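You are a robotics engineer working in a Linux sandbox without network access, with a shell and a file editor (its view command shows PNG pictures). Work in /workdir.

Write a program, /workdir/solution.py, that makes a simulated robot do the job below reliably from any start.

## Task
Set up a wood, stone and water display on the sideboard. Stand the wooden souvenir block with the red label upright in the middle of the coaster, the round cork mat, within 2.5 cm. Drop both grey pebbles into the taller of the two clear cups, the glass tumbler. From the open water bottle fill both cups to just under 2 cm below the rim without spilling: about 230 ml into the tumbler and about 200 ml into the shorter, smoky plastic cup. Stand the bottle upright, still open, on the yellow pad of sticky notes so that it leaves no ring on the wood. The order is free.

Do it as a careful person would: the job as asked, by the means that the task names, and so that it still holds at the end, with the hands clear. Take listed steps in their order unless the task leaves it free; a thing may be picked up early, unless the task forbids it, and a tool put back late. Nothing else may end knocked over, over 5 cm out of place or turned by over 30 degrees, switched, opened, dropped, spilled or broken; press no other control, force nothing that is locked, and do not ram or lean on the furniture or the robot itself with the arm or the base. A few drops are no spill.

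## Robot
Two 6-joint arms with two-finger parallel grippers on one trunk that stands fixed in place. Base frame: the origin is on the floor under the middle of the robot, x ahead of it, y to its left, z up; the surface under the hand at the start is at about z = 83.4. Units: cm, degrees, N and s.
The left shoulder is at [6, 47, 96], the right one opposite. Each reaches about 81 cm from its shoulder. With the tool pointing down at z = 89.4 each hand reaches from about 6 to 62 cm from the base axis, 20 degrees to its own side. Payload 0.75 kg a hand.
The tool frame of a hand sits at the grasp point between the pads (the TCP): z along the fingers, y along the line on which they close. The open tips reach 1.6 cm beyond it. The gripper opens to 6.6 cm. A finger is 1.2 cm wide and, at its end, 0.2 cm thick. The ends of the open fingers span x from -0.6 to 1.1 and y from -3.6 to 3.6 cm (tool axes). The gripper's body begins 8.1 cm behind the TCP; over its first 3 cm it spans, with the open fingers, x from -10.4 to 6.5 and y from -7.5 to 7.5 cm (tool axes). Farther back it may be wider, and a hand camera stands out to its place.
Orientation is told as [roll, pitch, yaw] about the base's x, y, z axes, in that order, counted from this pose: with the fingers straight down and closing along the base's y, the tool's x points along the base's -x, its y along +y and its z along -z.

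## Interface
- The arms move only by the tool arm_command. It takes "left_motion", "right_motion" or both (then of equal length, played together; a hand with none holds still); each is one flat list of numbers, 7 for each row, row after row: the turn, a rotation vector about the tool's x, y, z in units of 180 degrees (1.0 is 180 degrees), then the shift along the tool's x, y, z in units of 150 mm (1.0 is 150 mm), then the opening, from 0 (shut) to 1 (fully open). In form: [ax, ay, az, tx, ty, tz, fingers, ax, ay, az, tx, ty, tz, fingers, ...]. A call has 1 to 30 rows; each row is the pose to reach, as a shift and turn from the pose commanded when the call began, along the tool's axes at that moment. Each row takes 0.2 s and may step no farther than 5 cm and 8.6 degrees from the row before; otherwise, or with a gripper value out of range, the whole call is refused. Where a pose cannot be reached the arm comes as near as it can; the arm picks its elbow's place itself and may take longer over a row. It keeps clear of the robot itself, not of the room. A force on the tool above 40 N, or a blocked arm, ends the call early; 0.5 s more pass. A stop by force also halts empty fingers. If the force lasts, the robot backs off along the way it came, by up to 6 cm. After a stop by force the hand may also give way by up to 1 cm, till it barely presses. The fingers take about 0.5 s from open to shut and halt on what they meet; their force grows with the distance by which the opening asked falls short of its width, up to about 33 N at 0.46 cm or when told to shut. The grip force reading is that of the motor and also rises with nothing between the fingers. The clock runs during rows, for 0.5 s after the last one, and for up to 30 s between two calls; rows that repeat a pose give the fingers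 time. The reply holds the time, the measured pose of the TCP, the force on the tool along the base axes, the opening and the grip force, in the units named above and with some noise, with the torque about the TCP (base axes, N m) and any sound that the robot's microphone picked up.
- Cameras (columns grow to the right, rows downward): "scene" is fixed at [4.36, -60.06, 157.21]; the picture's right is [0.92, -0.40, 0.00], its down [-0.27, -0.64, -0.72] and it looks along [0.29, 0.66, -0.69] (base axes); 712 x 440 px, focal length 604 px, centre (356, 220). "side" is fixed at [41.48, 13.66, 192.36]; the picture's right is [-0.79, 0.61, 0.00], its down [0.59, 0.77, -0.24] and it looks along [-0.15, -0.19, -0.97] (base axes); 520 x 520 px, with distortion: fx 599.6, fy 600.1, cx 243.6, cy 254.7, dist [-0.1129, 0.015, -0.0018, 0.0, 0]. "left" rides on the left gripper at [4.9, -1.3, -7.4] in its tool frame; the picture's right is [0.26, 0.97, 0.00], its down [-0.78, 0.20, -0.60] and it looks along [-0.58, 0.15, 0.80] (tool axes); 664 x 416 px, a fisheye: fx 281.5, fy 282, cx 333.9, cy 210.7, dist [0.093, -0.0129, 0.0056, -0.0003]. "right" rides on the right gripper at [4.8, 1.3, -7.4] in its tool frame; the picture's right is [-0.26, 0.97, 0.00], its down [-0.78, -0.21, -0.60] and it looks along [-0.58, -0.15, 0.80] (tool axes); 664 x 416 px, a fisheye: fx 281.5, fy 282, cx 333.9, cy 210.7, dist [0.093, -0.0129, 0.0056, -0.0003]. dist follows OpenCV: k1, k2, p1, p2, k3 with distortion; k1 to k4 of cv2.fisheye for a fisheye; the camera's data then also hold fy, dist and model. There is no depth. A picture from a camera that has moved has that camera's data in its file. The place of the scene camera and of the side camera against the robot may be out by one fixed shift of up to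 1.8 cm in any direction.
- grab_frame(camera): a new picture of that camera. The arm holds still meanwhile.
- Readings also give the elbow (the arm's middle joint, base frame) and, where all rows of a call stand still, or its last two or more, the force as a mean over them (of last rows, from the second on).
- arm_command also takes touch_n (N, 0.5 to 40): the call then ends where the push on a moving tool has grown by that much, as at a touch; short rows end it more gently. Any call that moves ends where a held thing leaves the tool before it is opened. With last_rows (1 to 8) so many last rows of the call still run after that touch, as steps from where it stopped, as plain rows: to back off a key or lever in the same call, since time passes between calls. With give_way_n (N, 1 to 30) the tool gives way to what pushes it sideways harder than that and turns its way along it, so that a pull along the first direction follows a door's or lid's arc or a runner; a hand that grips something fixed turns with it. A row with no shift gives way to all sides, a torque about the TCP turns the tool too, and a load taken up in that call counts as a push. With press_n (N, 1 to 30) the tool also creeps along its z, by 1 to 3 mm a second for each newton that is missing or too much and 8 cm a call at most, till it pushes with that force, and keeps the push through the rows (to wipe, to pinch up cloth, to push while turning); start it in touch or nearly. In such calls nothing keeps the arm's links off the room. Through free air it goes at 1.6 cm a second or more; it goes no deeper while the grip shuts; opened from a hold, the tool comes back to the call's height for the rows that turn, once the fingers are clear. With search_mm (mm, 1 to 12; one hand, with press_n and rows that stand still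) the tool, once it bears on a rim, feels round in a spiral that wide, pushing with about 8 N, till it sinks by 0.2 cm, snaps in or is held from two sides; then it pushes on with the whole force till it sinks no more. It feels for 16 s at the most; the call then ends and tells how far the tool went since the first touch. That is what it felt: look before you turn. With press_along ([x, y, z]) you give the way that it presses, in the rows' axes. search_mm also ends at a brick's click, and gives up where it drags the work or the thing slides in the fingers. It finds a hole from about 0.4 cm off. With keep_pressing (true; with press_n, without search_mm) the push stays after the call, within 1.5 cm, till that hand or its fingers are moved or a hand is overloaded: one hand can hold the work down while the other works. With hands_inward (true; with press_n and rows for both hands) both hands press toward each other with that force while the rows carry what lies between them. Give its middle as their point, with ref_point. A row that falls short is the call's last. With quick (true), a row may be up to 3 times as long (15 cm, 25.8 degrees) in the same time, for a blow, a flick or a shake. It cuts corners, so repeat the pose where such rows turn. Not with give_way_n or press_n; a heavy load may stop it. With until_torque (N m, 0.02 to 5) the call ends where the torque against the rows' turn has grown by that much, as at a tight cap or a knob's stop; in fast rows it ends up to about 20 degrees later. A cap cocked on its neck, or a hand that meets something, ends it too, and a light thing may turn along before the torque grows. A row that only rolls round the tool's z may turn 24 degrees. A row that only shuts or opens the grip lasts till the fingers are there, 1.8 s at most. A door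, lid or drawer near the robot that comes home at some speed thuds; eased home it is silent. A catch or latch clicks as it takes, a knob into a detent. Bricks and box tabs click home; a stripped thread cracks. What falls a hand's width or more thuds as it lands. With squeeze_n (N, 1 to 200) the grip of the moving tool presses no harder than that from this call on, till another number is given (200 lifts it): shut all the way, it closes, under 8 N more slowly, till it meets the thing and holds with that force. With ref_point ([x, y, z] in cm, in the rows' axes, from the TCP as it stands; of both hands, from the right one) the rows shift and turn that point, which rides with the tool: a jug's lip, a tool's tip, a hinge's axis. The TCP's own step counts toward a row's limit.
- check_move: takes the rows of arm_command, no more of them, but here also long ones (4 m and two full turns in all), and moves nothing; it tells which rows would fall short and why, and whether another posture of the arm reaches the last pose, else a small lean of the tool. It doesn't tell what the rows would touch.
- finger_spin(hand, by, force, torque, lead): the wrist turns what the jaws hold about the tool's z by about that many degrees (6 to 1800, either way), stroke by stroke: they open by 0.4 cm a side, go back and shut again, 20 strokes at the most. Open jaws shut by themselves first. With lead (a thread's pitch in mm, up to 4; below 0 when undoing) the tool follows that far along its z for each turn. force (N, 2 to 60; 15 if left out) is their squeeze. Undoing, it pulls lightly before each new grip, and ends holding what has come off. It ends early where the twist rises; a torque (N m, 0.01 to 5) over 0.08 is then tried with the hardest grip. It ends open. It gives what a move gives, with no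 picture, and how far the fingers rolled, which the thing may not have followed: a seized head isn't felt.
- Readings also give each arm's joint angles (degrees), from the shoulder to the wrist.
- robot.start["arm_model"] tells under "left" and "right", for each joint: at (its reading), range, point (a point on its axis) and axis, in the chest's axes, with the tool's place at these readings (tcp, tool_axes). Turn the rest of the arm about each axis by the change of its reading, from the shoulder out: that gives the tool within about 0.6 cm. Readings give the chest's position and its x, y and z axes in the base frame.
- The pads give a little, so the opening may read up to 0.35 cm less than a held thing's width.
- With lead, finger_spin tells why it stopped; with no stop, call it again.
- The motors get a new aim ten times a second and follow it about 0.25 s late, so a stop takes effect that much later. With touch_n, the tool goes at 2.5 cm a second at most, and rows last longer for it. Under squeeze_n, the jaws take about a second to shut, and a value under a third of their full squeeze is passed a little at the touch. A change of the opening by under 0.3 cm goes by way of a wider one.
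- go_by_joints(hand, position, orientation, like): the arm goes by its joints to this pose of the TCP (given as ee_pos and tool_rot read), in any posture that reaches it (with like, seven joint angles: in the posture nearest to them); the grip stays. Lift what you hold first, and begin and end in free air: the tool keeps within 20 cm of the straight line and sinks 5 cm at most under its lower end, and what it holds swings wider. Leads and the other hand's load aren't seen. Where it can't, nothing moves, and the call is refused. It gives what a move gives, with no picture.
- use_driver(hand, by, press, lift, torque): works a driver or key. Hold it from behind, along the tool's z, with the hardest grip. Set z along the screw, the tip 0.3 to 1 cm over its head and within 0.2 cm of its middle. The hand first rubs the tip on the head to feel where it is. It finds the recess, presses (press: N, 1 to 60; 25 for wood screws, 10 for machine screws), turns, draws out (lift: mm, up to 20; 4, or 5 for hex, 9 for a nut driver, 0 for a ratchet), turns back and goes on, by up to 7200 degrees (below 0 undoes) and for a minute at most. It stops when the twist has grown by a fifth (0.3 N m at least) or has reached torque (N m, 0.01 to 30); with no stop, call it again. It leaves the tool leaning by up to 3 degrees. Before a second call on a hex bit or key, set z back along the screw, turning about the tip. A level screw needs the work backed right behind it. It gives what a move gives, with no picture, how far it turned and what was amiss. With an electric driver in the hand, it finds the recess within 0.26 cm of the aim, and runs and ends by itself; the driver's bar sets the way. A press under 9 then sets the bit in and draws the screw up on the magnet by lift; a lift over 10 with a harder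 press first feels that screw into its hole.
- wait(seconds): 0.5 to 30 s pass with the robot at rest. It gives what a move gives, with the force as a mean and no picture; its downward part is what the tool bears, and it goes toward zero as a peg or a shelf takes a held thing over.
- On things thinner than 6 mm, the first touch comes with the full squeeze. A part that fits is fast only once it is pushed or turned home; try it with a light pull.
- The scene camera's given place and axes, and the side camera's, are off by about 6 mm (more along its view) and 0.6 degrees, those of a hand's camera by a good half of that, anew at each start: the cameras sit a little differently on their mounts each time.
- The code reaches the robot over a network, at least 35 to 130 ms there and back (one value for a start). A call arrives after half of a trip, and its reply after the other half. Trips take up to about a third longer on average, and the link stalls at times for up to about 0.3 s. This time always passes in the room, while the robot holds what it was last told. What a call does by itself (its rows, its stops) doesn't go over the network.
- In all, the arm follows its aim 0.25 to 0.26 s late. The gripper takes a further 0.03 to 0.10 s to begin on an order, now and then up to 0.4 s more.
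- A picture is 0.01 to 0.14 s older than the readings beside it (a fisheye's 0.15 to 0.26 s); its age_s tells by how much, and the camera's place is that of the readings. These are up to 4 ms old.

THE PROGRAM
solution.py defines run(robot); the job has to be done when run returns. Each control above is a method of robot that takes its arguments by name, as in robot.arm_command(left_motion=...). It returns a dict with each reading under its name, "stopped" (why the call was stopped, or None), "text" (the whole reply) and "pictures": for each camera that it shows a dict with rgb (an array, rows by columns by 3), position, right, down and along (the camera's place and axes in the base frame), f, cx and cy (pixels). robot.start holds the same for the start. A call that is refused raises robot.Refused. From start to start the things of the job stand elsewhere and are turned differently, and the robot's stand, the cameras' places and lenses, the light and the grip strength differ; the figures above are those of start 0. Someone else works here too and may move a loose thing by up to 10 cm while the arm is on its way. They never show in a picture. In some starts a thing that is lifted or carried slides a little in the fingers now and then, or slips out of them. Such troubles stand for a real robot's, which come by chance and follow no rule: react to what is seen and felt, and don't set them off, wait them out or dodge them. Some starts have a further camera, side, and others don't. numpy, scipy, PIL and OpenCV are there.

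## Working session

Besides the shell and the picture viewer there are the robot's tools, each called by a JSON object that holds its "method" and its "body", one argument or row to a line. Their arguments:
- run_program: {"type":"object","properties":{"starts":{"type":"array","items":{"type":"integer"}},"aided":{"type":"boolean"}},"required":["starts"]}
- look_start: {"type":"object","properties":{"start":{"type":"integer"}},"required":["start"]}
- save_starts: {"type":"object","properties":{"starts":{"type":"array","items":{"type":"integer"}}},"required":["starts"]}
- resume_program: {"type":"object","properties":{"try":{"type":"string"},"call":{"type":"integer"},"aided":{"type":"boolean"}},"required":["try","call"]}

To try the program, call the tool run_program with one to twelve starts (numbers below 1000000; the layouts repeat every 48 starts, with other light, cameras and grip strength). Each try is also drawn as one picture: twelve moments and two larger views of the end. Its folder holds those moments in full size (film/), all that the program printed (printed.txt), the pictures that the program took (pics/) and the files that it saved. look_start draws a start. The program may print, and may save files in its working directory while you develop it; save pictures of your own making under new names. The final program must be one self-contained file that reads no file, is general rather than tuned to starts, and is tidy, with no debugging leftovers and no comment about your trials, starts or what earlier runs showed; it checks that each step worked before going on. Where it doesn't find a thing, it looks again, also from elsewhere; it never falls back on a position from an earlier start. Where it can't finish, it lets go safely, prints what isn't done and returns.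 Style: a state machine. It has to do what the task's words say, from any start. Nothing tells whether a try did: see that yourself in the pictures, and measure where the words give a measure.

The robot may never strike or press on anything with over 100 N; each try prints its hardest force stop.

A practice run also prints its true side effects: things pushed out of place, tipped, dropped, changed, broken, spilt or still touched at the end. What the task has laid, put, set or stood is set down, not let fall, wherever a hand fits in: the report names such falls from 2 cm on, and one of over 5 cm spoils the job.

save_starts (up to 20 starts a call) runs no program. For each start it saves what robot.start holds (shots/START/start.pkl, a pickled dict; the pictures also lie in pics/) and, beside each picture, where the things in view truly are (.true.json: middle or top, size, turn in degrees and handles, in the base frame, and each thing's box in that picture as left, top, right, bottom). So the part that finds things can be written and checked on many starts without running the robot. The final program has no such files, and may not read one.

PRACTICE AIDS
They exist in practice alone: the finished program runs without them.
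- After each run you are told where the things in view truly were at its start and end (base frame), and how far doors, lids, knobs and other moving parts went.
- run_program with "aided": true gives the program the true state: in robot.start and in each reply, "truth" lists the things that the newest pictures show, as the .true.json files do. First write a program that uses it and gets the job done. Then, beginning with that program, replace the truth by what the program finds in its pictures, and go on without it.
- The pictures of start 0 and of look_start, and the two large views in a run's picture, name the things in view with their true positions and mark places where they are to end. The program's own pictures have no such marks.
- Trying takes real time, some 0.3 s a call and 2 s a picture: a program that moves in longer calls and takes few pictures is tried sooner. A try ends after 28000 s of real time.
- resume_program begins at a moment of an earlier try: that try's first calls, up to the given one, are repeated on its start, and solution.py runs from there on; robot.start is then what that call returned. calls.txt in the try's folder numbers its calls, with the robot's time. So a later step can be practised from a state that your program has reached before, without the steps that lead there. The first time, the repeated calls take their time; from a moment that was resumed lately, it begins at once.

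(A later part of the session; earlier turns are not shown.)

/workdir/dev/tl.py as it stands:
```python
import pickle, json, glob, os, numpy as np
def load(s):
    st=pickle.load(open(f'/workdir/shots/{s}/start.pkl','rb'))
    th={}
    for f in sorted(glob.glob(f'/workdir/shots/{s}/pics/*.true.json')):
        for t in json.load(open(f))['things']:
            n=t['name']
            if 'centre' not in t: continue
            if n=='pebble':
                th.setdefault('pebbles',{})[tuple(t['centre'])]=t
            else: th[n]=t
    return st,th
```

```bash
cd /workdir; cat src/70_choose.py src/80_water.py
```

```text
# ---------------------------------------------------------------- choosing poses

GRASP_HEIGHT, CONE_HEIGHT = 10.0, 16.8
STAND_OFF, PEBBLE_OPENING = 8.0, 4.6
POUR_TILTS = np.array([45.0, 60.0, 70.0, 80.0, 90.0, 102.0])
BLOCK_ANCHOR = np.array([0.0, -0.4, 0.0])
RIMS = {"tumbler": TUMBLER_RIM, "cup": CUP_RIM}


class Choice:
    """The cheapest of some candidates, each a row of tool poses, with the values that describe it."""

    def __init__(self, body, obstacles, places, axes, liking, values, bends=(1, -1), near=None):
        rated = [rate(body, obstacles, places, axes, bend) for bend in bends]
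        self.costs = np.array([costs for _, costs in rated]) + liking
        if near is not None:
            self.costs += np.array([0.25 * np.linalg.norm(joints[:, 0] - near, axis=1) for joints, _ in rated])
        which, index = np.unravel_index(np.argmin(self.costs), self.costs.shape)
        self.cost, self.values = float(self.costs[which, index]), values[index]
        self.joints, self.places = rated[which][0][index], places[index]
        self.axes = np.broadcast_to(axes, places.shape + (3,))[index]

    def or_trouble(self, what):
        if self.cost > 100:
            raise Trouble(f"no room to {what}")
        return self


def backed_off(places, axes, *backs):
    """Rows of places that lie so far back along the tool."""
    return places[..., None, :] - np.array(backs)[:, None] * axes[..., None, :, 2]


def viewpoint(hand, name, places, balls, dips, ranges, avoid=(), vague=None):
    """A pose from which a hand's camera has a free sight of a thing, far from the places to avoid."""
    centre = on_table(places[name]) + SHAPES[kind_of(name)].middle
    values = grid(np.arange(-150, 151, 7.5), dips, ranges)
    axes = tool_axes(values[:, 0], values[:, 1])
    tcp = centre - axes @ hand.mount.place - values[:, 2:] * (axes @ hand.mount.rays(hand.mount.centre - [0, 95]))
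    eyes = tcp + axes @ hand.mount.place
    radius = FOOTPRINTS[kind_of(name)]
    marks = np.vstack([centre + dots(radius, 0, 6), on_table(places[name], 1.5) + dots(radius, 0, 6)])
    share = np.linspace(0.12, 0.95, 16)[:, None, None, None]
    others = Obstacles({other: pose for other, pose in places.items() if other != name}, balls)
    hidden = np.clip(0.5 - others.distance(marks + (eyes[:, None] - marks) * share).min(0), 0, 1).mean(1)
    liking = 14 * hidden + 0.12 * (values[:, 2] - ranges[0]) + 0.06 * np.abs(values[:, 1] - dips[0])
    for eye in avoid:
        liking += 6 * np.exp(-(np.linalg.norm(eyes - eye, axis=1) / 12) ** 2)
    return Choice(Body(hand.side, FULL_OPENING), Obstacles(places, balls + [0, 0, 0, 3.0], vague), tcp[:, None],
                  axes[:, None], liking, values, near=hand.joints)


def block_grasps(pose):
    """Tool poses across the block's base or its headstock, with the width that the fingers meet and a cost."""
    grasps = [((0, y, 2.5), dip, 0, 5.0, 0.3 * y + 0.02 * abs(dip - 55)) for y in (1.0, 2.5) for dip in (35, 45, 55, 65)]
    grasps += [((0, HEADSTOCK_Y, 10.8), dip, roll, 1.0, 3.0) for dip in range(30, 151, 15) for roll in (0, 180)]
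    spots, dips, rolls, widths, liking = (np.array(column, float) for column in zip(*grasps))
    spin = about(2, pose[2])
    return on_table(pose) + spots @ spin.T, spin @ tool_axes(-90.0, dips, rolls), widths, liking


def block_set_down(hand, grip, spot, yaw, obstacles, bends):
    """How to turn the block so that the hand can stand it on a spot and leave."""
    yaws = yaw + np.radians(np.arange(-90, 91, 15.0))
    spins = about(2, yaws)
    axes = spins @ grip[1].T
    tcp = spot - spins @ BLOCK_ANCHOR - axes @ grip[0]
    body = Body(hand.side, FULL_OPENING, placed_balls("block", *grip))
    places = np.concatenate([tcp[:, None], backed_off(tcp + UP, axes, STAND_OFF)], 1)
    return Choice(body, obstacles, places, axes[:, None], 1.2 * np.abs(yaws - yaw), yaws, bends)


def block_pick(hand, pose, spot, obstacles):
    """The grasp that suits both the block's place and the spot where it is to stand."""
    places, axes, _, liking = block_grasps(pose)
    corners = on_table(pose) + border(level_corners(2.5, 5, 4)) @ about(2, pose[2]).T
    past_fingers = finger_mask(hand.mount, FULL_OPENING, 4)
    liking += [10 * (1 - sample(past_fingers, hand.mount.carried(tcp - STAND_OFF * tool[:, 2], tool).pixels(corners)).mean())
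               for tcp, tool in zip(places, axes)]
    choices = []
    for bend in (1, -1):
        later = [block_set_down(hand, (tool.T @ (on_table(pose) - tcp), tool.T @ about(2, pose[2])), spot, pose[2],
                                obstacles, (bend,)).cost for tcp, tool in zip(places, axes)]
        rows = np.concatenate([backed_off(places, axes, STAND_OFF, STAND_OFF / 2, 0), places[:, None] + 2.5 * UP], 1)
        choices.append(Choice(Body(hand.side, FULL_OPENING), obstacles, rows, axes[:, None], liking + later,
                              np.arange(len(places)), (bend,), hand.joints))
    return min(choices, key=lambda choice: choice.cost)


def pebble_pick(hand, pose, obstacles):
    values = grid(np.arange(-180, 180, 7.5), [90.0, 80.0, 70.0, 60.0, 50.0, 42.0], [0.0, 180.0])
    axes = tool_axes(*values.T)
    tcp = on_table(pose, 0.6) - axes @ [0.45, 0, 1.0] + 0.2 * UP
    liking = 0.05 * (90 - values[:, 1]) + (values[:, 2] > 0)
    return Choice(Body(hand.side, PEBBLE_OPENING), obstacles, backed_off(tcp, axes, STAND_OFF, STAND_OFF / 2, 0),
                  axes[:, None], liking, values, near=hand.joints)


def pebble_drop(hand, pose, obstacles):
    values = grid(np.arange(-180, 180, 15.0), [90.0, 80.0, 70.0])
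    axes = tool_axes(*values.T)
    tcp = on_table(pose, TUMBLER_RIM[0] - 0.8) - axes @ [0.45, 0, 0]
    return Choice(Body(hand.side, 3.0), obstacles, backed_off(tcp, axes, STAND_OFF, STAND_OFF / 2, 0), axes[:, None],
                  0.05 * (90 - values[:, 1]), values, (hand.bend,), hand.joints)


def bottle_grip(dip):
    """How the bottle is meant to sit in the fingers."""
    axes = tool_axes(0.0, dip).T
    return axes @ (-GRASP_HEIGHT * UP), axes


def bottle_stand(grip, spot, obstacles, bend):
    """Tool poses at a bottle that stands on a spot: round its body, round its cone, and standing off."""
    yaws = np.radians(np.arange(-60, 121, 5.0))
    axes = about(2, yaws) @ grip[1].T
    tcp = spot - axes @ grip[0]
    cone = tcp + (CONE_HEIGHT - GRASP_HEIGHT) * UP
    back = cone - STAND_OFF * unit(axes[:, :, 2] * [1, 1, 0])
    return Choice(Body("right", FULL_OPENING), obstacles, np.stack([tcp, cone, back], 1), axes[:, None], 0.0, yaws, (bend,))


def pouring_poses(grip, name, pose, values, tilts):
    """Tool poses that hold the bottle's lip over a cup. Values: the way of the pour, the hand's turn, extra height."""
    way, swivel, extra = (values[..., k, None] for k in range(3))
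    tilt, way = np.radians(tilts), np.radians(way)
    toward = np.stack([np.cos(way), np.sin(way), 0 * way], -1)
    tipping = np.cross(UP, toward) * tilt[:, None]
    bottle = turn(tipping.reshape(-1, 3)).reshape(tipping.shape + (3,)) @ about(2, way + np.radians(swivel))
    height = extra + np.maximum(RIMS[name][0] + 3.2 + 3.8 * np.maximum(np.cos(tilt), 0),
                                BOTTLE_HEIGHT * np.cos(tilt) + 3.2 * np.sin(tilt) + 2.2)
    mouth = on_table(pose) + height[..., None] * UP - toward * (1.1 + MOUTH_RADIUS * np.cos(tilt))[:, None]
    axes = bottle @ grip[1].T
    return mouth - BOTTLE_HEIGHT * bottle[..., 2] - axes @ grip[0], axes


def pour_choice(grip, name, pose, obstacles, bend, avoid=()):
    """From where to pour into a cup. The bottle is tipped mostly by rolling the hand, which the pads hold best."""
    values = grid(np.arange(-180, 180, 7.5), [-115, -102, -90, -78, -65, -52, 52, 65, 78, 90, 102], [0.0, 1.2, 2.5, 4.0])
    places, axes = pouring_poses(grip, name, pose, values, POUR_TILTS)
    body = Body("right", 6.0, placed_balls("bottle", *grip))
    liking = 0.5 * values[:, 2] + ((np.abs(values[:, 1]) - 90) / 22) ** 2
    for way in avoid:
        liking += 200 * (np.abs((values[:, 0] - way + 180) % 360 - 180) < 20)
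    return Choice(body, obstacles, places, axes, liking, values, (bend,))
# ---------------------------------------------------------------- water

# Each cup's inside: the height and radius of its bottom and of its rim.
INSIDES = {"tumbler": ((1.35, 3.38), (TUMBLER_RIM[0], 3.72)), "cup": ((0.4, 3.35), (CUP_RIM[0], 3.65))}
FREEBOARD, MENISCUS = 1.85, 0.25
TILT_RANGE = (40, 121)
# Shallow water cannot be told from a cup's bottom, so it scores between a clear ring and none.
SHALLOW_SCORE = 0.27


def inner_radius(name, heights):
    return np.interp(heights, *zip(*INSIDES[name]))


def volume_at(name, level):
    (bottom, low), high = INSIDES[name][0], inner_radius(name, level)
    return np.pi * (level - bottom) * (low * low + low * high + high * high) / 3


def level_of(name, volume):
    heights = np.linspace(INSIDES[name][0][0], INSIDES[name][1][0], 50)
    return np.interp(volume, volume_at(name, heights), heights)


def head_table():
    """How high the water stands over the bottle's lip, by degrees of tilt (rows) and ml of content (columns)."""
    cells = grid(span(3.0, 0.2), span(3.0, 0.2), np.arange(0.3, BOTTLE_HEIGHT, 0.2))
    cells = cells[np.hypot(cells[:, 0], cells[:, 1]) < np.interp(cells[:, 2], [13.3, 19.3], [3.08, 1.1])]
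    along, across = cells[:, 2] - BOTTLE_HEIGHT, cells[:, 0] - 1.1
    return np.array([np.sort(along * np.cos(tilt) - across * np.sin(tilt))[::125]
                     for tilt in np.radians(np.arange(*TILT_RANGE))], np.float32)


class Water:
    """Many guesses at how the bottle empties into the cups, weighed by the levels that the pictures show.

    A guess has the bottle's content, the error of its tilt, the ease of its outflow and what each cup has got.
    """

    def __init__(self, count=4000):
        self.heads, self.chance, self.count = head_table(), np.random.default_rng(0), count
        self.content = self.chance.uniform(470, self.heads.shape[1] - 1, count)
        self.bias = self.scatter(1.0)
        self.ease = 22 * np.exp(self.chance.normal(0, 0.3, count))
        self.poured = {name: np.zeros(count) for name in INSIDES}

    def scatter(self, size):
        """Mostly small changes, and a few large ones."""
        return size * self.chance.standard_t(3, self.count).clip(-8, 8)

    def doubt_tilt(self):
        self.bias = 0.5 * self.bias + self.scatter(1.2)

    def flows(self, tilt):
        rows = np.clip(tilt + self.bias, TILT_RANGE[0], TILT_RANGE[1] - 1) - TILT_RANGE[0]
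        columns = np.clip(self.content, 0, self.heads.shape[1] - 1)
        return self.ease * np.maximum(sample(self.heads, np.c_[columns, rows]), 0) ** 1.5

    def run(self, name, tilts, seconds):
        """Let time pass, toward the end of which the tilt goes from one value to another."""
        ramp = seconds - 0.25 - np.array([0.25 + abs(tilts[1] - tilts[0]) / 35, 0])
        for moment in np.arange(0.05, seconds, 0.1):
            out = np.minimum(0.1 * self.flows(np.interp(moment, ramp, tilts)), self.content)
            self.content -= out
            self.poured[name] += out

    def weigh(self, name, levels, scores, calm):
        """Keep the guesses whose level a picture bears out. A calm surface tells more than a ruffled one."""
        blurred = self.poured[name] + self.scatter(6.0 if calm else 2.5)
        weights = np.exp((24 if calm else 12) * np.interp(level_of(name, blurred), levels, scores))
        kept = self.chance.choice(self.count, self.count, p=weights / weights.sum())
        self.poured = {cup: poured[kept] for cup, poured in self.poured.items()}
        self.poured[name] = blurred[kept].clip(0)
        self.content = self.content[kept] + self.scatter(1.0)
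        self.bias = self.bias[kept] + self.scatter(0.25)
        self.ease = self.ease[kept] * np.exp(self.scatter(0.04))

    def running(self, name):
        """Whether enough may have run into a cup to be seen."""
        return np.quantile(self.poured[name], 0.85) > 20

    def missing(self, name):
        return volume_at(name, RIMS[name][0] - FREEBOARD) - float(np.median(self.poured[name]))

    def tilt_for(self, flow):
        """The least tilt at which about so many ml a second would run."""
        tilts = np.arange(POUR_TILTS[0], POUR_TILTS[-1], 0.25)
        flows = np.array([self.flows(tilt)[:400].mean() for tilt in tilts])
        return float(tilts[np.argmax(flows >= flow)] if flows.max() >= flow else tilts[-1])


class Gauge:
    """Reads a cup's level in the pictures of a camera that stands still: a ring that is there, is new and has moved."""

    def __init__(self, name, view, origin, axes):
        camera = view.within(origin, axes).camera
        self.levels = np.arange(INSIDES[name][0][0] - 0.3, RIMS[name][0] - 0.6, 0.05)
        points, tangents = circle(1.0, 0.0, 90)
        radii = inner_radius(name, self.levels) - MENISCUS
        self.rings = camera.outline(points * radii[:, None, None] + (TABLE + self.levels)[:, None, None] * UP, tangents)
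        self.rim = camera.outline(points * (RIMS[name][1] - 0.08) + (TABLE + RIMS[name][0]) * UP, tangents)
        near = cv2.circle(np.zeros_like(view.mask), camera.pixels(on_table([0, 0], 5)).astype(int).tolist(), 150, 1, -1)
        self.grey = view.grey
        self.spots = cv2.goodFeaturesToTrack(self.grey, 200, 0.01, 6, mask=near * view.mask)
        self.first = self.last = log_colours(view.rgb)

    def steadied(self, view):
        """A picture, laid on the first one."""
        spots = cv2.calcOpticalFlowPyrLK(self.grey, view.grey, self.spots, None, winSize=(15, 15))[0]
        warp = cv2.estimateAffinePartial2D(spots, self.spots, ransacReprojThreshold=0.7)[0]
        return view.rgb if warp is None else cv2.warpAffine(view.rgb, warp, view.mask.shape[::-1], flags=cv2.INTER_CUBIC)

    def scores(self, view):
        """For each level, counted from where the rim shows, how well a picture bears it out."""
        now = log_colours(self.steadied(view))
        fields = [edge_field(edge_tensor(now - earlier), 1.0, 0.008) for earlier in (0.0, self.first, self.last)]
        self.last = now
        shifts = grid(span(5, 0.25), span(5, 0.25))
        at_rim = edge_agreement(fields[0], self.rim[0] + shifts[:, None], self.rim[1]).mean(1)
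        shift = shifts[np.argmax(at_rim - 0.002 * (shifts ** 2).sum(1))]
        field = np.average(fields, axis=0, weights=(2, 1, 1)).astype(np.float32)
        scores = edge_agreement(field, self.rings[0] + shift, self.rings[1]).mean(1)
        return np.where(self.levels > self.levels[0] + 1.0, scores, SHALLOW_SCORE)
```

```bash
cd /workdir; cat src/90_job.py
```

```text
# ---------------------------------------------------------------- the job

# Poses high over the sideboard: x, y and z of the TCP, and the tool's heading and dip.
HOMES = {"left": (24, 44, 117, 0, 85), "right": (26, -46, 117, 0, 85)}
SURVEYS = (
    {"right": [(28, -46, 116, 0, 85), (28, -30, 116, 0, 85), (28, -14, 116, 0, 85), (26, -3, 113, 10, 78),
               (36, -13, 114, 0, 85), (37, -26, 115, 0, 88), (37, -42, 115, 0, 88)],
     "left": [(26, 30, 116, 0, 85), (26, 14, 116, 0, 85), (26, 3, 113, -10, 78)]},
    {"right": [(20, -38, 113, 15, 80), (20, -20, 113, 0, 80), (31, -9, 113, -30, 85), (35, -34, 113, 30, 85)],
     "left": [(20, 22, 113, 0, 80), (20, 5, 113, -20, 80), (31, 9, 113, -30, 85)]},
)
PATIENCE = 5
HOVER = 3.5
# Each task's wording, the thing that it moves and the thing that it needs for that.
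TASKS = {"block": ("stand the block on the coaster", "block", "coaster"),
         "pebble 1": ("drop one pebble into the tumbler", "pebble 1", "tumbler"),
         "pebble 2": ("drop the other pebble into the tumbler", "pebble 2", "tumbler"),
         "tumbler": ("fill the tumbler", "bottle", "tumbler"),
         "cup": ("fill the plastic cup", "bottle", "cup"),
         "bottle": ("stand the bottle on the pad", "bottle", "pad")}
# The point of a thing that is to stand on the middle of its support, and how far off it may be.
ANCHORS = {"block": (BLOCK_ANCHOR, 1.6), "bottle": (np.zeros(3), 1.2)}


def pose_of(values):
    return np.array(values[:3], float), tool_axes(*values[3:])


class Job:
    """A state machine: each state is a method that returns the next one."""

    def __init__(self, robot):
        self.robot = robot
        self.left, self.right = self.hands = Hand(robot, "left"), Hand(robot, "right")
        self.scene, self.water = Scene(), Water()
        self.views, self.surveys = [], list(SURVEYS)
        self.tasks, self.task, self.doubted = list(TASKS), None, None
        self.failures = dict.fromkeys([None, *TASKS], 0)
        self.pour_way = self.gauge = None

    def run(self):
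        state = self.survey
        while state:
            try:
                state = state()
            except (Trouble, self.robot.Refused) as trouble:
                print(f"Trouble: {trouble}.")
                self.failures[self.task] += 1
                state = self.recover if self.failures[self.task] < 2 * PATIENCE else None
        for task in self.tasks:
            print(f"Not done: {TASKS[task][0]}.")

    # -------------------------------------------------------- means that the states share

    def other(self, hand):
        return self.left if hand is self.right else self.right

    def holder_of(self, name):
        return next((hand for hand in self.hands if hand.load == name), None)

    def standing(self, *without):
        """The places of the things that no hand holds."""
        return self.scene.without(self.left.load, self.right.load, *without)

    def obstacles(self, hand, *without):
        return Obstacles(self.standing(*without), self.other(hand).room, self.doubted)

    def go_home(self, hand):
        home = inverse(hand.side, *pose_of(HOMES[hand.side]), 1)[0]
        if not hand.load and np.abs(hand.target - home).max() > 0.15:
            hand.travel(home, self.obstacles(hand))

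    def uncovered(self, view, name):
        """A view for finding a thing, without what may lie over it or is being carried."""
        flat = SHAPES[kind_of(name)].middle[2] < 1
        for cover in LOAD_BALLS:
            holder = self.holder_of(cover)
            if cover != name and (holder or (flat and cover in self.scene.places)):
                view = view.hiding(cover, *(holder.held_pose() if holder else self.scene.frame(cover)))
        return view

    def find(self, name, tries=(0, 13, 13, 20, 30)):
        """Look for a thing from one place after another, each time within a reach. Tells whether it was found."""
        views = []
        for reach in tries:
            options = [(viewpoint(hand, name, self.standing() | {name: self.scene.places[name]}, self.other(hand).room,
                                  [70, 60, 80, 50, 40], [30, 36, 42, 49, 55], [view.camera.place for view in views],
                                  self.doubted), hand) for hand in self.hands if hand.load not in LOAD_BALLS]
            choice, hand = min(options, key=lambda option: option[0].cost)
            if not hand.load:
                hand.set_fingers(FULL_OPENING)
            hand.travel(choice.or_trouble(f"look for the {name}").joints[0], self.obstacles(hand))
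            views.append(self.uncovered(hand.look(), name))
            if reach and self.scene.refind(name, views, reach, unturned=len(views) < 4):
                return True
        return False

    def confirm(self, name, view, within=2.0):
        """A thing's origin and axes in a view. It is trouble if it is not where the move was planned for."""
        seen = self.scene.spot(name, self.uncovered(view, name))
        if seen is None or flat_distance(seen[0], self.scene.places[name]) > within:
            self.doubted = name
            raise Trouble(f"the {name} is not where it was")
        self.scene.put(name, *seen)
        return seen

    def watch_pose(self, hand, name, room):
        """A pose from which a hand sees a thing while the other arm fills a room."""
        return viewpoint(hand, name, self.standing(), np.vstack([room, self.other(hand).room]),
                         [52, 45, 60, 36], [22, 26, 30, 35, 40, 46, 52])

    def post(self, hand, choice, name):
        hand.set_fingers(FULL_OPENING)
        hand.travel(choice.or_trouble(f"watch the {name}").joints[0], self.obstacles(hand))

    def hover(self, hand, choice):
        """Bring the held thing over its support, with the other hand watching. Gives that hand's view."""
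        watcher, support = self.other(hand), SUPPORTS[hand.load][0]
        self.post(watcher, self.watch_pose(watcher, support, Body(hand.side, FULL_OPENING).room(choice.joints)), support)
        hand.carry(choice.places[0] + HOVER * UP, choice.axes[0], self.obstacles(hand), step=2.0, swing=5.0)
        hand.settle(0.4)
        return watcher.look()

    def set_down(self, hand, origin, axes, way_out):
        """Stand the held thing at a pose, let go and leave by steps from there."""
        name, (place, tool) = hand.load, hand.tool_for(origin, axes)
        hand.touch_down(place, tool, 2.4)
        self.scene.put(name, *hand.held_pose())
        hand.way_out = [(hand.pose[0] + step, tool) for step in way_out]
        hand.release(FULL_OPENING if name in LOAD_BALLS else PEBBLE_OPENING)
        hand.back_out()

    def tip(self, tilt, swing):
        """Tilt the bottle over the cup, and reckon what runs out meanwhile."""
        hand, name = self.right, self.task
        tilts = np.linspace(tilt_of(hand.goal[1] @ hand.grip[1]), tilt, 8)[1:]
        before, then = hand.tilt, hand.time
        hand.catch_up(0.5)
        hand.follow(hand.solve(*pouring_poses(hand.grip, name, self.scene.places[name], self.pour_way, tilts)), swing=swing)
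        self.water.run(name, (before, hand.tilt), hand.time - then)

    # -------------------------------------------------------- states that look and decide

    def survey(self):
        """Photograph the sideboard from above with both hands, calibrate the arms and find the things."""
        self.views = self.views or [hand.view_of(self.robot.start["pictures"][hand.side]) for hand in self.hands]
        poses = self.surveys.pop(0)
        self.left.line(*pose_of(HOMES["left"]))
        for hand in (self.right, self.left):
            for values in poses[hand.side]:
                hand.line(*pose_of(values))
                self.views.append(hand.look())
            hand.line(*pose_of(HOMES[hand.side]))
        for hand, offsets in zip(self.hands, calibrate_arms(self.views).values()):
            hand.target, hand.offsets = hand.target + offsets - hand.offsets, offsets
        self.scene.survey(self.views)
        missing = [name for name in NEEDED if name not in self.scene.places]
        if missing:
            print(f"Not seen: {', '.join(missing)}.")
        return self.survey if missing and self.surveys else self.choose

    def choose(self):
        """Take up the next task that is open and has not failed too often."""
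        self.task = next((task for task in self.tasks if self.failures[task] < PATIENCE
                          and all(name in self.scene.places for name in TASKS[task][1:])), None)
        thing = self.task and TASKS[self.task][1]
        if any(hand.load not in (None, thing) for hand in self.hands):
            self.task = None
            return self.put_back
        if not self.task:
            return self.finish
        if not self.holder_of(thing):
            return {"block": self.pick_block, "pebble": self.pick_pebble, "bottle": self.pick_bottle}[kind_of(thing)]
        return {"block": self.place_block, "pebble": self.drop_pebble, "tumbler": self.aim_bottle,
                "cup": self.aim_bottle, "bottle": self.place_bottle}[kind_of(self.task)]

    def recover(self):
        """Come to a safe pose after trouble, and look for what is not where it was thought to be."""
        for hand in self.hands:
            if hand.load and not hand.holds:
                self.doubted, hand.way_out = hand.load, []
                self.scene.put(hand.load, *hand.held_pose())
                hand.release(FULL_OPENING)
            if hand.load == "bottle" and hand.tilt > POUR_TILTS[0] + 5 and self.task in RIMS:
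                self.tip(POUR_TILTS[0], 6.0)
            if not hand.load and hand.opening == 0:
                hand.set_fingers(PEBBLE_OPENING if kind_of(self.task or "block") == "pebble" else FULL_OPENING)
            hand.back_out()
            if self.doubted or hand.halted:
                hand.rise(29.0 if self.doubted == "bottle" else 22.0, Obstacles(self.standing(self.doubted),
                                                                               self.other(hand).room))
            if hand.halted and hand.load not in LOAD_BALLS:
                hand.take_posture(hand.target)
        if self.doubted and self.failures[self.task] < PATIENCE:
            if not self.find(self.doubted):
                raise Trouble(f"the {self.doubted} is not to be seen")
        self.doubted = None
        return self.survey if self.surveys and not self.scene.places else self.choose

    def check_stand(self):
        """See that the thing that was set down stands on the middle of its support."""
        name = self.task
        support, (anchor, tolerance) = SUPPORTS[name][0], ANCHORS[name]
        if not self.find(name):
            raise Trouble(f"the {name} is not to be seen")
        origin, axes = self.scene.frame(name)
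        if flat_distance(origin + axes @ anchor, self.scene.places[support]) > tolerance:
            raise Trouble(f"the {name} is not in the middle of the {support}")
        self.tasks.remove(name)
        return self.choose

    def put_back(self):
        """Return a held thing whose task is given up to where it was taken from."""
        hand = self.left if self.left.load else self.right
        frame = self.scene.frame(hand.load)
        place, tool = hand.tool_for(*frame)
        self.go_home(self.other(hand))
        hand.carry(place + HOVER * UP, tool, self.obstacles(hand), step=2.0, swing=5.0)
        self.set_down(hand, *frame, [back - place for back, _ in hand.way_in])
        return self.choose

    def finish(self):
        for hand in self.hands:
            self.go_home(hand)

    # -------------------------------------------------------- the block

    def pick_block(self):
        pose, spot = self.scene.places["block"], on_table(self.scene.places["coaster"], COASTER_HEIGHT)
        obstacles = Obstacles(self.scene.without("block", "coaster"))
        choice, hand = min(((block_pick(hand, pose, spot, obstacles), hand) for hand in self.hands),
                           key=lambda option: option[0].cost)
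        choice.or_trouble("grasp the block")
        self.go_home(self.other(hand))
        hand.set_fingers(FULL_OPENING)
        hand.travel(choice.joints[0], self.obstacles(hand))
        origin, axes = self.confirm("block", hand.look())
        place, tool, width, _ = (column[choice.values] for column in block_grasps(self.scene.places["block"]))
        place = place + (origin[2] - TABLE) * UP
        hand.way_out = [(place - STAND_OFF * tool[:, 2], tool)]
        for back in (STAND_OFF / 2, 0.0):
            hand.line(place - back * tool[:, 2], tool, step=1.5)
            hand.settle()
        hand.grasp("block", origin, axes, (width - 0.7, width + 0.7), 200)
        hand.shift(HOVER * UP, step=1.0)
        hand.settle(0.5)
        return self.place_block

    def place_block(self):
        hand = self.holder_of("block")
        yaw = np.radians(heading_of(hand.held_pose()[1][:, 0]))
        choice = block_set_down(hand, hand.grip, on_table(self.scene.places["coaster"], COASTER_HEIGHT), yaw,
                                Obstacles(self.standing("coaster")), (hand.bend,)).or_trouble("set the block down")
        view = self.hover(hand, choice)
        hand.check_grip(view)
        middle, axes = self.confirm("coaster", view)[0] + COASTER_HEIGHT * UP, about(2, choice.values)
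        self.set_down(hand, middle - axes @ BLOCK_ANCHOR, axes, choice.places[1:] - choice.places[0])
        return self.check_stand

    # -------------------------------------------------------- the pebbles

    def pick_pebble(self):
        hand, name = self.right, self.task
        choice = pebble_pick(hand, self.scene.places[name], Obstacles(self.scene.without(name)))
        if choice.cost > 30 and "bottle" in self.tasks and self.failures["bottle"] < PATIENCE and "pad" in self.scene.places:
            if pebble_pick(hand, self.scene.places[name], Obstacles(self.scene.without(name, "bottle"))).cost < 30:
                self.tasks.sort(key=lambda task: task != "bottle")
                return self.choose
        choice.or_trouble("grasp the pebble")
        self.go_home(self.left)
        hand.set_fingers(PEBBLE_OPENING)
        hand.travel(choice.joints[0], self.obstacles(hand))
        tool = choice.axes[0]
        origin, axes = self.confirm(name, hand.look())
        place = origin - tool @ [0.45, 0, 1.6] + 0.3 * np.hypot(*tool[:2, 2]) * UP
        hand.way_out = [(place - STAND_OFF * tool[:, 2], tool)]
        hand.line(place + UP - 2.5 * tool[:, 2], tool, step=1.5)
        hand.settle(0.3, 2)
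        hand.touch_down(place, tool, 0.8)
        hand.grasp(name, origin, axes, (1.0, 3.2), 20)
        hand.shift(UP, step=0.8)
        hand.line(*hand.way_in[0], step=1.5)
        return self.drop_pebble

    def drop_pebble(self):
        hand, name = self.right, self.task
        self.go_home(self.left)
        choice = pebble_drop(hand, self.scene.places["tumbler"], self.obstacles(hand, "tumbler"))
        hand.travel(choice.or_trouble("reach into the tumbler").joints[0], self.obstacles(hand))
        origin, tool = self.confirm("tumbler", hand.look())[0], choice.axes[0]
        place = origin + (TUMBLER_RIM[0] - 0.8) * UP - tool @ [0.45, 0, 0]
        hand.way_out = [(place - STAND_OFF * tool[:, 2], tool)]
        hand.line(place - 3.5 * tool[:, 2], tool, step=1.5)
        hand.settle()
        hand.line(place, step=1.0)
        hand.settle(0.3)
        hand.release(hand.held_width + 1.0)
        self.scene.put(name, origin, np.eye(3))
        hand.back_out()
        return self.check_pebble

    def check_pebble(self):
        """See the pebble in the tumbler, or else make sure that it does not lie beside it."""
        name = self.task
        due = 3 - sum(kind_of(task) == "pebble" for task in self.tasks)
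        if self.scene.pebbles_inside(self.right.look()) < due and self.find(name, (0, 0, 13)):
            raise Trouble("the pebble fell beside the tumbler")
        del self.scene.places[name]
        self.tasks.remove(name)
        return self.choose

    # -------------------------------------------------------- the bottle

    def bottle_pick(self):
        """The grasp that suits the bottle's place and all that is still to be done with it."""
        places, obstacles, options = self.scene.places, Obstacles(self.scene.without("bottle")), []
        for dip, bend in itertools.product((10, 20), (1, -1)):
            grip = bottle_grip(dip)
            choice = bottle_stand(grip, self.scene.frame("bottle")[0], obstacles, bend)
            later = [pour_choice(grip, name, places[name], obstacles, bend).cost
                     for name in RIMS if name in self.tasks and name in places]
            if "pad" in places:
                later.append(bottle_stand(grip, on_table(places["pad"], PAD_HEIGHT), obstacles, bend).cost)
            options.append((2 * choice.cost + sum(later), choice))
        return min(options, key=lambda option: option[0])[1].or_trouble("grasp the bottle")

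    def pick_bottle(self):
        """The fingers hardly span the bottle, so they come in at its cone and slide down."""
        hand, choice = self.right, self.bottle_pick()
        self.go_home(self.left)
        hand.set_fingers(FULL_OPENING)
        hand.travel(choice.joints[-1], self.obstacles(hand))
        tool = choice.axes[0]
        for height in (CONE_HEIGHT, 14.5):
            origin, axes = self.confirm("bottle", hand.look())
            cone = origin + CONE_HEIGHT * axes[:, 2]
            hand.way_out = [(cone, tool), (cone + choice.places[2] - choice.places[1], tool)]
            hand.line(origin + height * axes[:, 2], tool, step=1.2)
            hand.settle(0.12)
        hand.line(origin + GRASP_HEIGHT * axes[:, 2], step=0.5)
        hand.settle(0.2, 2)
        if "bottle" not in self.tasks:
            self.tasks.append("bottle")
        axes = axes @ about(2, choice.values - self.scene.places["bottle"][2])
        self.scene.put("bottle", origin, axes)
        hand.grasp("bottle", origin, axes, (5.4, 6.4), 200)
        hand.shift(HOVER * UP, step=0.8)
        hand.settle(0.5)
        return self.choose

    def aim_bottle(self):
        """Bring the bottle's lip over a cup, from a side that leaves the other hand a good view of the level."""
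        hand, name, others = self.right, self.task, self.standing()
        hand.check_grip(hand.look())
        options = []
        for _ in range(4):
            ways = [choice.values[0] for choice, _ in options]
            choice = pour_choice(hand.grip, name, others[name], Obstacles(others), hand.bend, ways)
            options.append((choice, self.watch_pose(self.left, name, hand.body.room(choice.joints[[0, 2, 4, 5]]))))
        choice, eye = min(options, key=lambda option: option[0].cost + option[1].cost)
        self.pour_way = choice.or_trouble(f"pour into the {name}").values
        self.post(self.left, eye, name)
        self.confirm(name, self.left.look())
        hand.carry(choice.places[0], choice.axes[0], self.obstacles(hand), step=1.5, swing=3.5)
        hand.settle(0.4)
        hand.check_grip(hand.look())
        view = self.left.look()
        self.gauge = Gauge(name, view, *self.confirm(name, view))
        self.water.doubt_tilt()
        return self.pour

    def pour(self):
        """Keep a thin stream running, which dwindles as the level nears its mark."""
        hand, name, water = self.right, self.task, self.water
        self.tip(max(water.tilt_for(1.5) - 2, POUR_TILTS[0]), 3.0)
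        for count in range(1, 61):
            missing = water.missing(name)
            if missing < 3:
                break
            self.tip(min(water.tilt_for(np.clip(missing / 3, 5.5, 15)), hand.tilt + 2.5), 8.0)
            if count % (3 if missing > 70 else 2) == 0 and water.running(name) and water.missing(name) > 8:
                water.weigh(name, self.gauge.levels, self.gauge.scores(self.left.look(still=False)), calm=False)
        self.tip(hand.tilt - 14, 8.0)
        if water.missing(name) > 10:
            raise Trouble(f"the {name} does not fill")
        return self.check_level

    def check_level(self):
        """Read the level once the water is calm, and top the cup up if it is short."""
        self.right.rest(1.5)
        self.water.weigh(self.task, self.gauge.levels, self.gauge.scores(self.left.look(still=False)), calm=True)
        if self.water.missing(self.task) > 7 and self.failures[self.task] < PATIENCE - 1:
            self.failures[self.task] += 1
            return self.pour
        self.tip(POUR_TILTS[0], 4.0)
        self.tasks.remove(self.task)
        return self.choose

    def place_bottle(self):
        """The watching hand is far from the pad, so its view counts less than the earlier ones."""
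        hand, known = self.right, on_table(self.scene.places["pad"], PAD_HEIGHT)
        choice = bottle_stand(hand.grip, known, Obstacles(self.standing()), hand.bend)
        seen = self.confirm("pad", self.hover(hand, choice.or_trouble("stand the bottle on the pad")), 1.4)[0]
        middle = known + 0.25 * (seen - known) * [1, 1, 0]
        self.scene.places["pad"][:2] = middle[:2]
        hand.check_grip(hand.look())
        self.set_down(hand, middle, about(2, choice.values), choice.places[1:] - choice.places[0])
        return self.check_stand


def run(robot):
    Job(robot).run()
```

```bash
cd /workdir; cat dev/wrap.py dev/lib.py dev/sum.sh build.sh dev/show.py
```

```text
# ======== DEV WRAPPER (not part of the final program)
import pickle, time, traceback
np.set_printoptions(precision=2, suppress=True, linewidth=200)
LOG = dict(views=[], events=[], moves=[])
DEV = dict(state=None, truth=None, job=None, calls=0, last={})
TRUE_NAMES = {'block': 'wooden souvenir block', 'bottle': 'water bottle', 'cup': 'clear pen cup', 'pad': 'sticky notes', 'trophy': 'brass trophy', 'chest': 'keepsake chest'}
def _out(*a):
    with open('dev.txt', 'a') as f: print('%3d %5.1f' % (DEV['calls'], max(h.time for h in DEV['job'].hands) if DEV['job'] else 0), *a, file=f)
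def _true(name, near):
    c = [t for t in DEV['truth'] or [] if t['name'] == TRUE_NAMES.get(name, kind_of(name)) and 'centre' in t]
    if not c: return None
    t = min(c, key=lambda t: flat_distance(t['centre'], near)); p = np.array(t['centre'][:2] + [t['foot_top_z'][0]], float)
    if name == 'block': p += about(2, np.radians(t['yaw'] + 90)) @ [0, .9, 0]
    return p, t
class _Robot:
    def __init__(s, r): s.r = r; s.start = r.start; s.Refused = r.Refused; DEV['truth'] = r.start.get('truth')
    def __getattr__(s, n):
        def call(**k):
            rep = getattr(s.r, n)(**k); DEV['calls'] += 1
            if n == 'grab_frame':
                DEV['truth'] = rep.get('truth'); DEV['pic'] = DEV.get('pic', -1) + 1
                for t in DEV['truth'] or []:
                    if 'size' in t and 'centre' in t:
                        key = t['name'] + str(round(max(t['size'][:2]), 0) if t['name'] == 'pebble' else ''); old = DEV['last'].get(key)
                        held = any(h.load and TRUE_NAMES.get(h.load, kind_of(h.load)) == t['name'] for h in DEV['job'].hands)
                        if old and not held and np.linalg.norm(np.subtract(old, t['centre'])) > .25: _out('   TRUTH MOVED', key, old, '->', t['centre'], 'tilt', t['tilt'])
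                        DEV['last'][key] = t['centre']
            else:
                extra = [l for l in rep['text'].split('\n') if l.strip() and not l.startswith(('left_', 'right_', 'chest', 't:', 'right joints', 'left joints'))]
                if extra or rep['stopped']: _out('   TEXT', rep['stopped'], extra)
            return rep
        return call
def _wrap(cls, name, after=None, before=None):
    f = getattr(cls, name)
    def g(*a, **k):
        if before: before(*a, **k)
        r = f(*a, **k)
        if after: after(r, *a, **k)
        return r
    g.__name__ = name; setattr(cls, name, g)
def _state(n):
    def b(job): DEV['state'] = n; DEV['job'] = job; _out('==', n, job.task)
    _wrap(Job, n, before=b)
for _n in 'survey recover pick_block place_block pick_pebble drop_pebble check_pebble pick_bottle aim_bottle pour check_level place_bottle check_stand put_back finish'.split():
    if hasattr(Job, _n): _state(_n)
def _view(v, hand, pic):
    job = DEV['job']; v.number = len(LOG['views']); DEV['views'] = DEV.get('views', []) + [v] if DEV['state'] == 'survey' else DEV.get('views', [])
    LOG['views'].append(dict(side=v.side, joints=v.joints, mount=dict(v.mount.__dict__), width=hand.width, offsets=hand.offsets.copy(), pic=DEV.get('pic', -1), state=DEV['state'], task=job.task,
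        truth=DEV['truth'], places={k: p.copy() for k, p in job.scene.places.items()}, t=max(h.time for h in job.hands), call=DEV['calls'], loads={h.side: (h.load, h.grip, h.joints) for h in job.hands}))
_wrap(Hand, 'view_of', _view)
def _survey(r, S, views):
    DEV.pop('found')
    for v in views: LOG['views'][v.number].update(place=v.camera.place, axes=v.camera.axes)
    o = ''
    for n, p in S.places.items():
        t = [e for w in LOG['views'] for e in w['truth'] or []]; keep = DEV['truth']; DEV['truth'] = t; t = _true(n, p); DEV['truth'] = keep
        o += ' %s %.2f%s' % (n, SHAPES[kind_of(n)].likeness(views, p[None], .16)[0], (p[:2] - t[0][:2]).round(1) if t else '@%s' % p[:2].round(1))
    _out('  ', o[:170]); _out('  ', o[170:]); _out('   offsets', [np.degrees(h.offsets).round(1) for h in DEV['job'].hands])
_wrap(Scene, 'survey', _survey)
_wrap(Scene, 'candidates', lambda r, *a, **k: DEV.update(found=(DEV.get('found', '') if DEV['state'] != 'survey' else '') + ''.join(' %.2f%s' % (s, p.round(1)) for s, p in r[:3]) + ';'))
def _spot(r, S, name, view):
    t = _true(name, S.places[name]); LOG['events'].append(dict(kind='spot', name=name, view=view.number, result=r))
    _out('   spot', name, 'v%d' % view.number, view.side, 'range %.0f' % np.linalg.norm(view.camera.place - on_table(S.places[name])), 'scores', np.array(DEV['scores'][-3:]),
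         *(('err', r[0] - t[0]) if r and t else ('at', r[0], 'by', r[0] - S.frame(name)[0]) if r else ('NONE',)), *(('yaw %.0f tilt %.1f' % (heading_of(r[1][:, 0]), tilt_of(r[1])),) if r else ()))
_wrap(Shape, 'likeness', lambda r, *a, **k: DEV.update(scores=DEV.get('scores', [])[-4:] + [r[0]]) if len(r) == 1 else None)
def _refind(r, S, name, views, reach, **k):
    t = _true(name, S.places[name]); _out('   refind', name, [v.number for v in views], DEV.pop('found'), '->', S.places[name], 'truth', t and t[0])
_wrap(Scene, 'refind', _refind)
_wrap(Scene, 'spot', _spot)
def _cmd(hand, *a, **k): pass
_command = Hand.command
def command(hand, aims, **k):
    try: return _command(hand, aims, **k)
    finally: LOG['moves'].append(dict(side=hand.side, call=DEV['calls'], t=hand.time, state=DEV['state'], aim=hand.aim.copy(), readings=hand.readings.copy(), target=hand.target.copy(), offsets=hand.offsets.copy(), width=hand.width, force=hand.force, rows=len(aims)))
Hand.command = command
def _err(hand): return 'err %s %.1fdeg F %s w %.2f' % (hand.pose[0] - hand.goal[0], np.degrees(np.linalg.norm(turn_of(hand.pose[1] @ hand.goal[1].T))), hand.force.round(0), hand.width)
for _n in ('touch_down', 'grasp', 'release'):
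    _wrap(Hand, _n, lambda r, hand, *a, _n=_n, **k: _out('  ', _n, hand.side, _err(hand), *(('above %s' % (hand.pose[0] - a[0]),) if _n == 'touch_down' else ())))
def _held(r, hand, view):
    g, s = DEV['grip'], hand.grip; o, ax = hand.held_pose(); t = _true(hand.load, o); mid = o + ax @ ([0, 0, 10.65] if hand.load == 'bottle' else [0, -.9, 6.25])
    LOG['events'].append(dict(kind='held', name=hand.load, view=view.number, grip=g, seen=s, frame=(o, ax)))
    _out('   held v%d' % view.number, np.array(DEV['scores'][-4:]), 'change', g[1].T @ (s[0] - g[0]), np.degrees(turn_of(g[1].T @ s[1])).round(1), 'tilt %.1f' % tilt_of(ax), 'w %.2f' % hand.width, *(('true tilt', t[1]['tilt'], 'centre err', mid - t[1]['centre']) if t else ()))
_wrap(Hand, 'check_grip', _held, lambda hand, view: DEV.update(grip=hand.grip))
_wrap(Scene, 'pebbles_inside', lambda r, S, view: _out('   inside v%d' % view.number, r))
def _gauge(r, G, name, view, origin, axes): LOG['events'].append(dict(kind='gauge', name=name, view=view.number, origin=origin, axes=axes))
_wrap(Gauge, '__init__', _gauge)
def _weigh(r, W, name, levels, scores, calm):
    h = DEV['job'].right; t = _true('bottle', h.pose[0])
    _out('   level v%d' % (len(LOG['views']) - 1), 'tilt %.1f' % tilt_of(h.held_pose()[1]), t[1]['tilt'] if t else '', 'peak %.2f (%.2f)' % (levels[np.argmax(scores)], scores.max()), 'est %.2f+-%.2f' % (level_of(name, np.median(W.poured[name])), level_of(name, W.poured[name]).std()), 'bias %.1f ease %.0f content %.0f' % (W.bias.mean(), W.ease.mean(), W.content.mean()), 'prior %.2f' % DEV['prior'], 'calm' if calm else '')
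    LOG['events'].append(dict(kind='weigh', name=name, view=len(LOG['views']) - 1))
_wrap(Water, 'weigh', _weigh, lambda W, name, *a, **k: DEV.update(prior=level_of(name, np.median(W.poured[name]))))
_wrap(Water, 'run', lambda r, W, name, *a: LOG['events'].append(dict(kind='run', name=name, args=a, t=DEV['job'].right.time)))
_or = Choice.or_trouble
def or_trouble(c, what): _out('   choice', what, 'cost %.1f' % c.cost, np.round(c.values, 2), 'q', np.degrees(c.joints[0]).round(0)); return _or(c, what)
Choice.or_trouble = or_trouble
_print = print
def print(*a, **k):
    _print(*a, **k)
    if 'file' not in k: _out('!!', *a)
def run(robot):
    t0 = time.time()
    try: Job(_Robot(robot)).run()
    except Exception: print(traceback.format_exc())
    finally:
        pickle.dump(LOG, open('log.pkl', 'wb')); _out('real %.0f s, cpu %.0f s, pictures %d' % (time.time() - t0, time.process_time(), len(LOG['views'])))
import sys,glob,pickle,json,os,time
sys.path.insert(0,'/workdir/dev')
exec(''.join(open(f).read() for f in sorted(glob.glob('/workdir/src/*.py'))))
from mont import mont
from tl import load
np.set_printoptions(precision=2,suppress=True,linewidth=170)
def reading_axes(a): return Rotation.from_euler('xyz',a,degrees=True).as_matrix()@TOOL_DOWN
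def given_mount(st,h):
    C=Camera(st['pictures'][h]); Rt=reading_axes(st[h+'_tool_rot'])
    return C.posed(Rt.T@(C.place-st[h+'_ee_pos']),Rt.T@C.axes)
def load_survey(d):
    rec=pickle.load(open(d+'/rec.pkl','rb')); st=rec[0]
    for h in('left','right'):
        j=json.load(open(f'{d}/pics/000_{h}.json')); j['rgb']=cv2.imread(f'{d}/pics/000_{h}.png')[:,:,::-1]; st['pictures'][h]=j
    return st,rec
def truth_of(s):
    _,th=load(s%48); return th
def draw(im,uv,col=(0,0,255),k=1):
    for u,v in np.reshape(uv,(-1,2)):
        if 0<=(u+.5)*k<im.shape[1]-1 and 0<=(v+.5)*k<im.shape[0]-1: im[int((v+.5)*k),int((u+.5)*k)]=col
def survey_views(d,skip=('rshut','r7','r8','l3','l4')):
    st,rec=load_survey(d); V=[]
    for h in('right','left'):
        m=given_mount(st,h); Ps=[(r['pictures'][h],r['extra']['tag']) for r in rec[1:] if h in r['pictures'] and r['extra']['tag'] not in skip]
        c=calibrate_mount(m,[p['rgb'] for p,_ in Ps[:2]]); mask=finger_mask(c,6.6,4)
        for p,tag in Ps+[(st['pictures'][h],h[0]+'s')]:
            C=Camera(p); Rt=C.axes@m.axes.T; tcp=C.place-Rt@m.place
            v=View(h,inverse(h,tcp,Rt,1)[0],c,np.ascontiguousarray(p['rgb']),mask); v.tag=tag; V.append(v)
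    return V
def ortho(V,P,stat=np.nanmedian):
    import warnings; warnings.simplefilter('ignore'); S=[]
    for v in V:
        uv=v.camera.pixels(P); im=sample(v.rgb[:,:,::-1].astype(np.float32),uv); im[~v.shows(uv)|(np.linalg.norm(P-v.camera.place,axis=-1)>60)]=np.nan; S.append(im)
    return np.nan_to_num(stat(S,0)).astype(np.uint8)
def cached_views(s):
    V=[]
    for side,j,md,rgb,mask,p,a,tag in pickle.load(open(f'/workdir/v/views{s}.pkl','rb')):
        m=Camera.__new__(Camera); m.__dict__.update(md); v=View(side,j,m,rgb,mask); v.camera=v.camera.posed(p,a); v.tag=tag
        v.tool=a@m.axes.T; v.tcp=p-v.tool@m.place; V.append(v)
    return V
LAY=pickle.load(open('/workdir/v/layouts.pkl','rb'))
def ticks(im,k,r0,c0,step=1):
    im=np.ascontiguousarray(im)
    for i in np.arange(r0%(k*step),im.shape[0],k*step):
        for j in np.arange(c0%(k*step),im.shape[1],k*step):
            cv2.circle(im,(int(j),int(i)),1+(i==r0 or j==c0),(0,255,0),-1) if (i==r0 or j==c0 or ((i-r0)%(5*k)==0 and (j-c0)%(5*k)==0)) else im.__setitem__((int(i),int(j)),(0,255,0))
    return im
def true_places(s):
    l=LAY[s%48]; P={n:np.r_[l[n],0] for n in('coaster','tumbler','cup','bottle','pad','lid','chest') if np.isfinite(l[n]).all()}
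    P['block']=np.r_[l['block']+[0,.9],0]; P['pad'][2]=np.radians(l['padyaw']); P['trophy']=np.r_[l['chest']+[-.7,-15.7],0]; P['wall']=np.array([l['chest'][0]+8.3,0,0])
    for i,p in enumerate(l['pebbles']): P[f'pebble {i+1}']=np.r_[p[0],0]
    return P
def wo(P,*n): return {k:v for k,v in P.items() if k not in n}
TRUE_NAMES = {'block': 'wooden souvenir block', 'bottle': 'water bottle', 'cup': 'clear pen cup', 'pad': 'sticky notes', 'trophy': 'brass trophy', 'chest': 'keepsake chest'}
class Run:
    def __init__(s,d):
        s.d=d=glob.glob('/workdir/runs/'+d)[0]; s.log=pickle.load(open(d+'/log.pkl','rb')); s.recs=s.log['views']; s.start=int(d.split('start')[1]); s.name=d.split('/')[-1]
        s.files=[f for f in sorted(glob.glob(d+'/pics/*.png')) if not os.path.basename(f).startswith('000')]; s.events=s.log['events']
    def view(s,i):
        r=s.recs[i]; f=s.files[r['pic']] if r['pic']>=0 else s.d+'/pics/000_%s.png'%r['side']
        m=Camera.__new__(Camera); m.__dict__.update(r['mount'])
        v=View(r['side'],r['joints'],m,np.ascontiguousarray(cv2.imread(f)[:,:,::-1]),finger_mask(m,r['width'],4)); v.locate(r['offsets']); v.rec=r; v.number=i
        if 'place' in r: v.camera=v.camera.posed(r['place'],r['axes']); v.tool=r['axes']@m.axes.T; v.tcp=r['place']-v.tool@m.place
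        return v
    def survey(s): return [s.view(i) for i,r in enumerate(s.recs) if 'place' in r]
def true_frame(v,name,near=None):
    c=[t for t in v.rec['truth'] or [] if t['name']==TRUE_NAMES.get(name,kind_of(name)) and 'centre' in t]
    if not c: return None
    near=v.rec['places'].get(name,c[0]['centre']) if near is None else near
    t=min(c,key=lambda t:flat_distance(t['centre'],near)); p=np.array(t['centre'][:2]+[t['foot_top_z'][0]],float); a=about(2,np.radians(t['yaw']+90*(name=='block')))
    if name=='block': p+=a@[0,.9,0]
    return p,a
def overlay(v,name=None,frame=None,im=None,col=(0,255,0),k=1):
    if im is None:
        im=(255*(v.rgb[:,:,::-1]/255.)**.75).astype(np.uint8); im=cv2.resize(im,None,fx=k,fy=k,interpolation=cv2.INTER_CUBIC)
    if name and frame:
        cam=v.within(*frame).camera; P,T,seen=SHAPES[kind_of(name)].contours(np.zeros((1,3)),cam.place); uv=cam.pixels(P[0][seen[0]])
        for p in uv[v.shows(uv)]: cv2.circle(im,tuple(int((c+.5)*k) for c in p),1,col,-1)
    return im
#!/bin/bash
# short digest of runs
for d in /workdir/runs/$1; do echo "## $(basename $d)"; grep -E '!!|NONE|calm|real |refind|inside|offsets' $d/dev.txt | grep -v TEXT | cut -c1-190; done
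#!/bin/bash
# build.sh [final]
cd /workdir
python - "$1" <<'P'
import glob,sys
s='\n\n'.join(open(f).read().strip('\n')+'\n' for f in sorted(glob.glob('src/*.py')))
if sys.argv[1]!='final': s+=open('dev/wrap.py').read()
open('solution.py','w').write(s); compile(s,'solution.py','exec'); print(len(s.split('\n')),'lines')
P
# show.py run:view:name ...   green = truth, red = result
exec(open('/workdir/dev/lib.py').read())
ims=[];lab=[]
for a in sys.argv[2:]:
    d,vs,n=a.split(':'); R=Run(d)
    for i in map(int,vs.split(',')):
        v=R.view(i); im=overlay(v,n,true_frame(v,n) if n else None)
        for e in R.events:
            if e.get('view')==i and e['kind']=='spot' and e['result']: overlay(v,e['name'],e['result'],im,(0,0,255))
            if e.get('view')==i and e['kind']=='held': overlay(v,e['name'],e['frame'],im,(0,0,255))
        ims.append(im); lab.append('%s v%d'%(R.name,i))
if os.path.exists('v/a.png'): os.remove('v/a.png')
mont(ims,int(sys.argv[1]),'v/a.png',lab)
```

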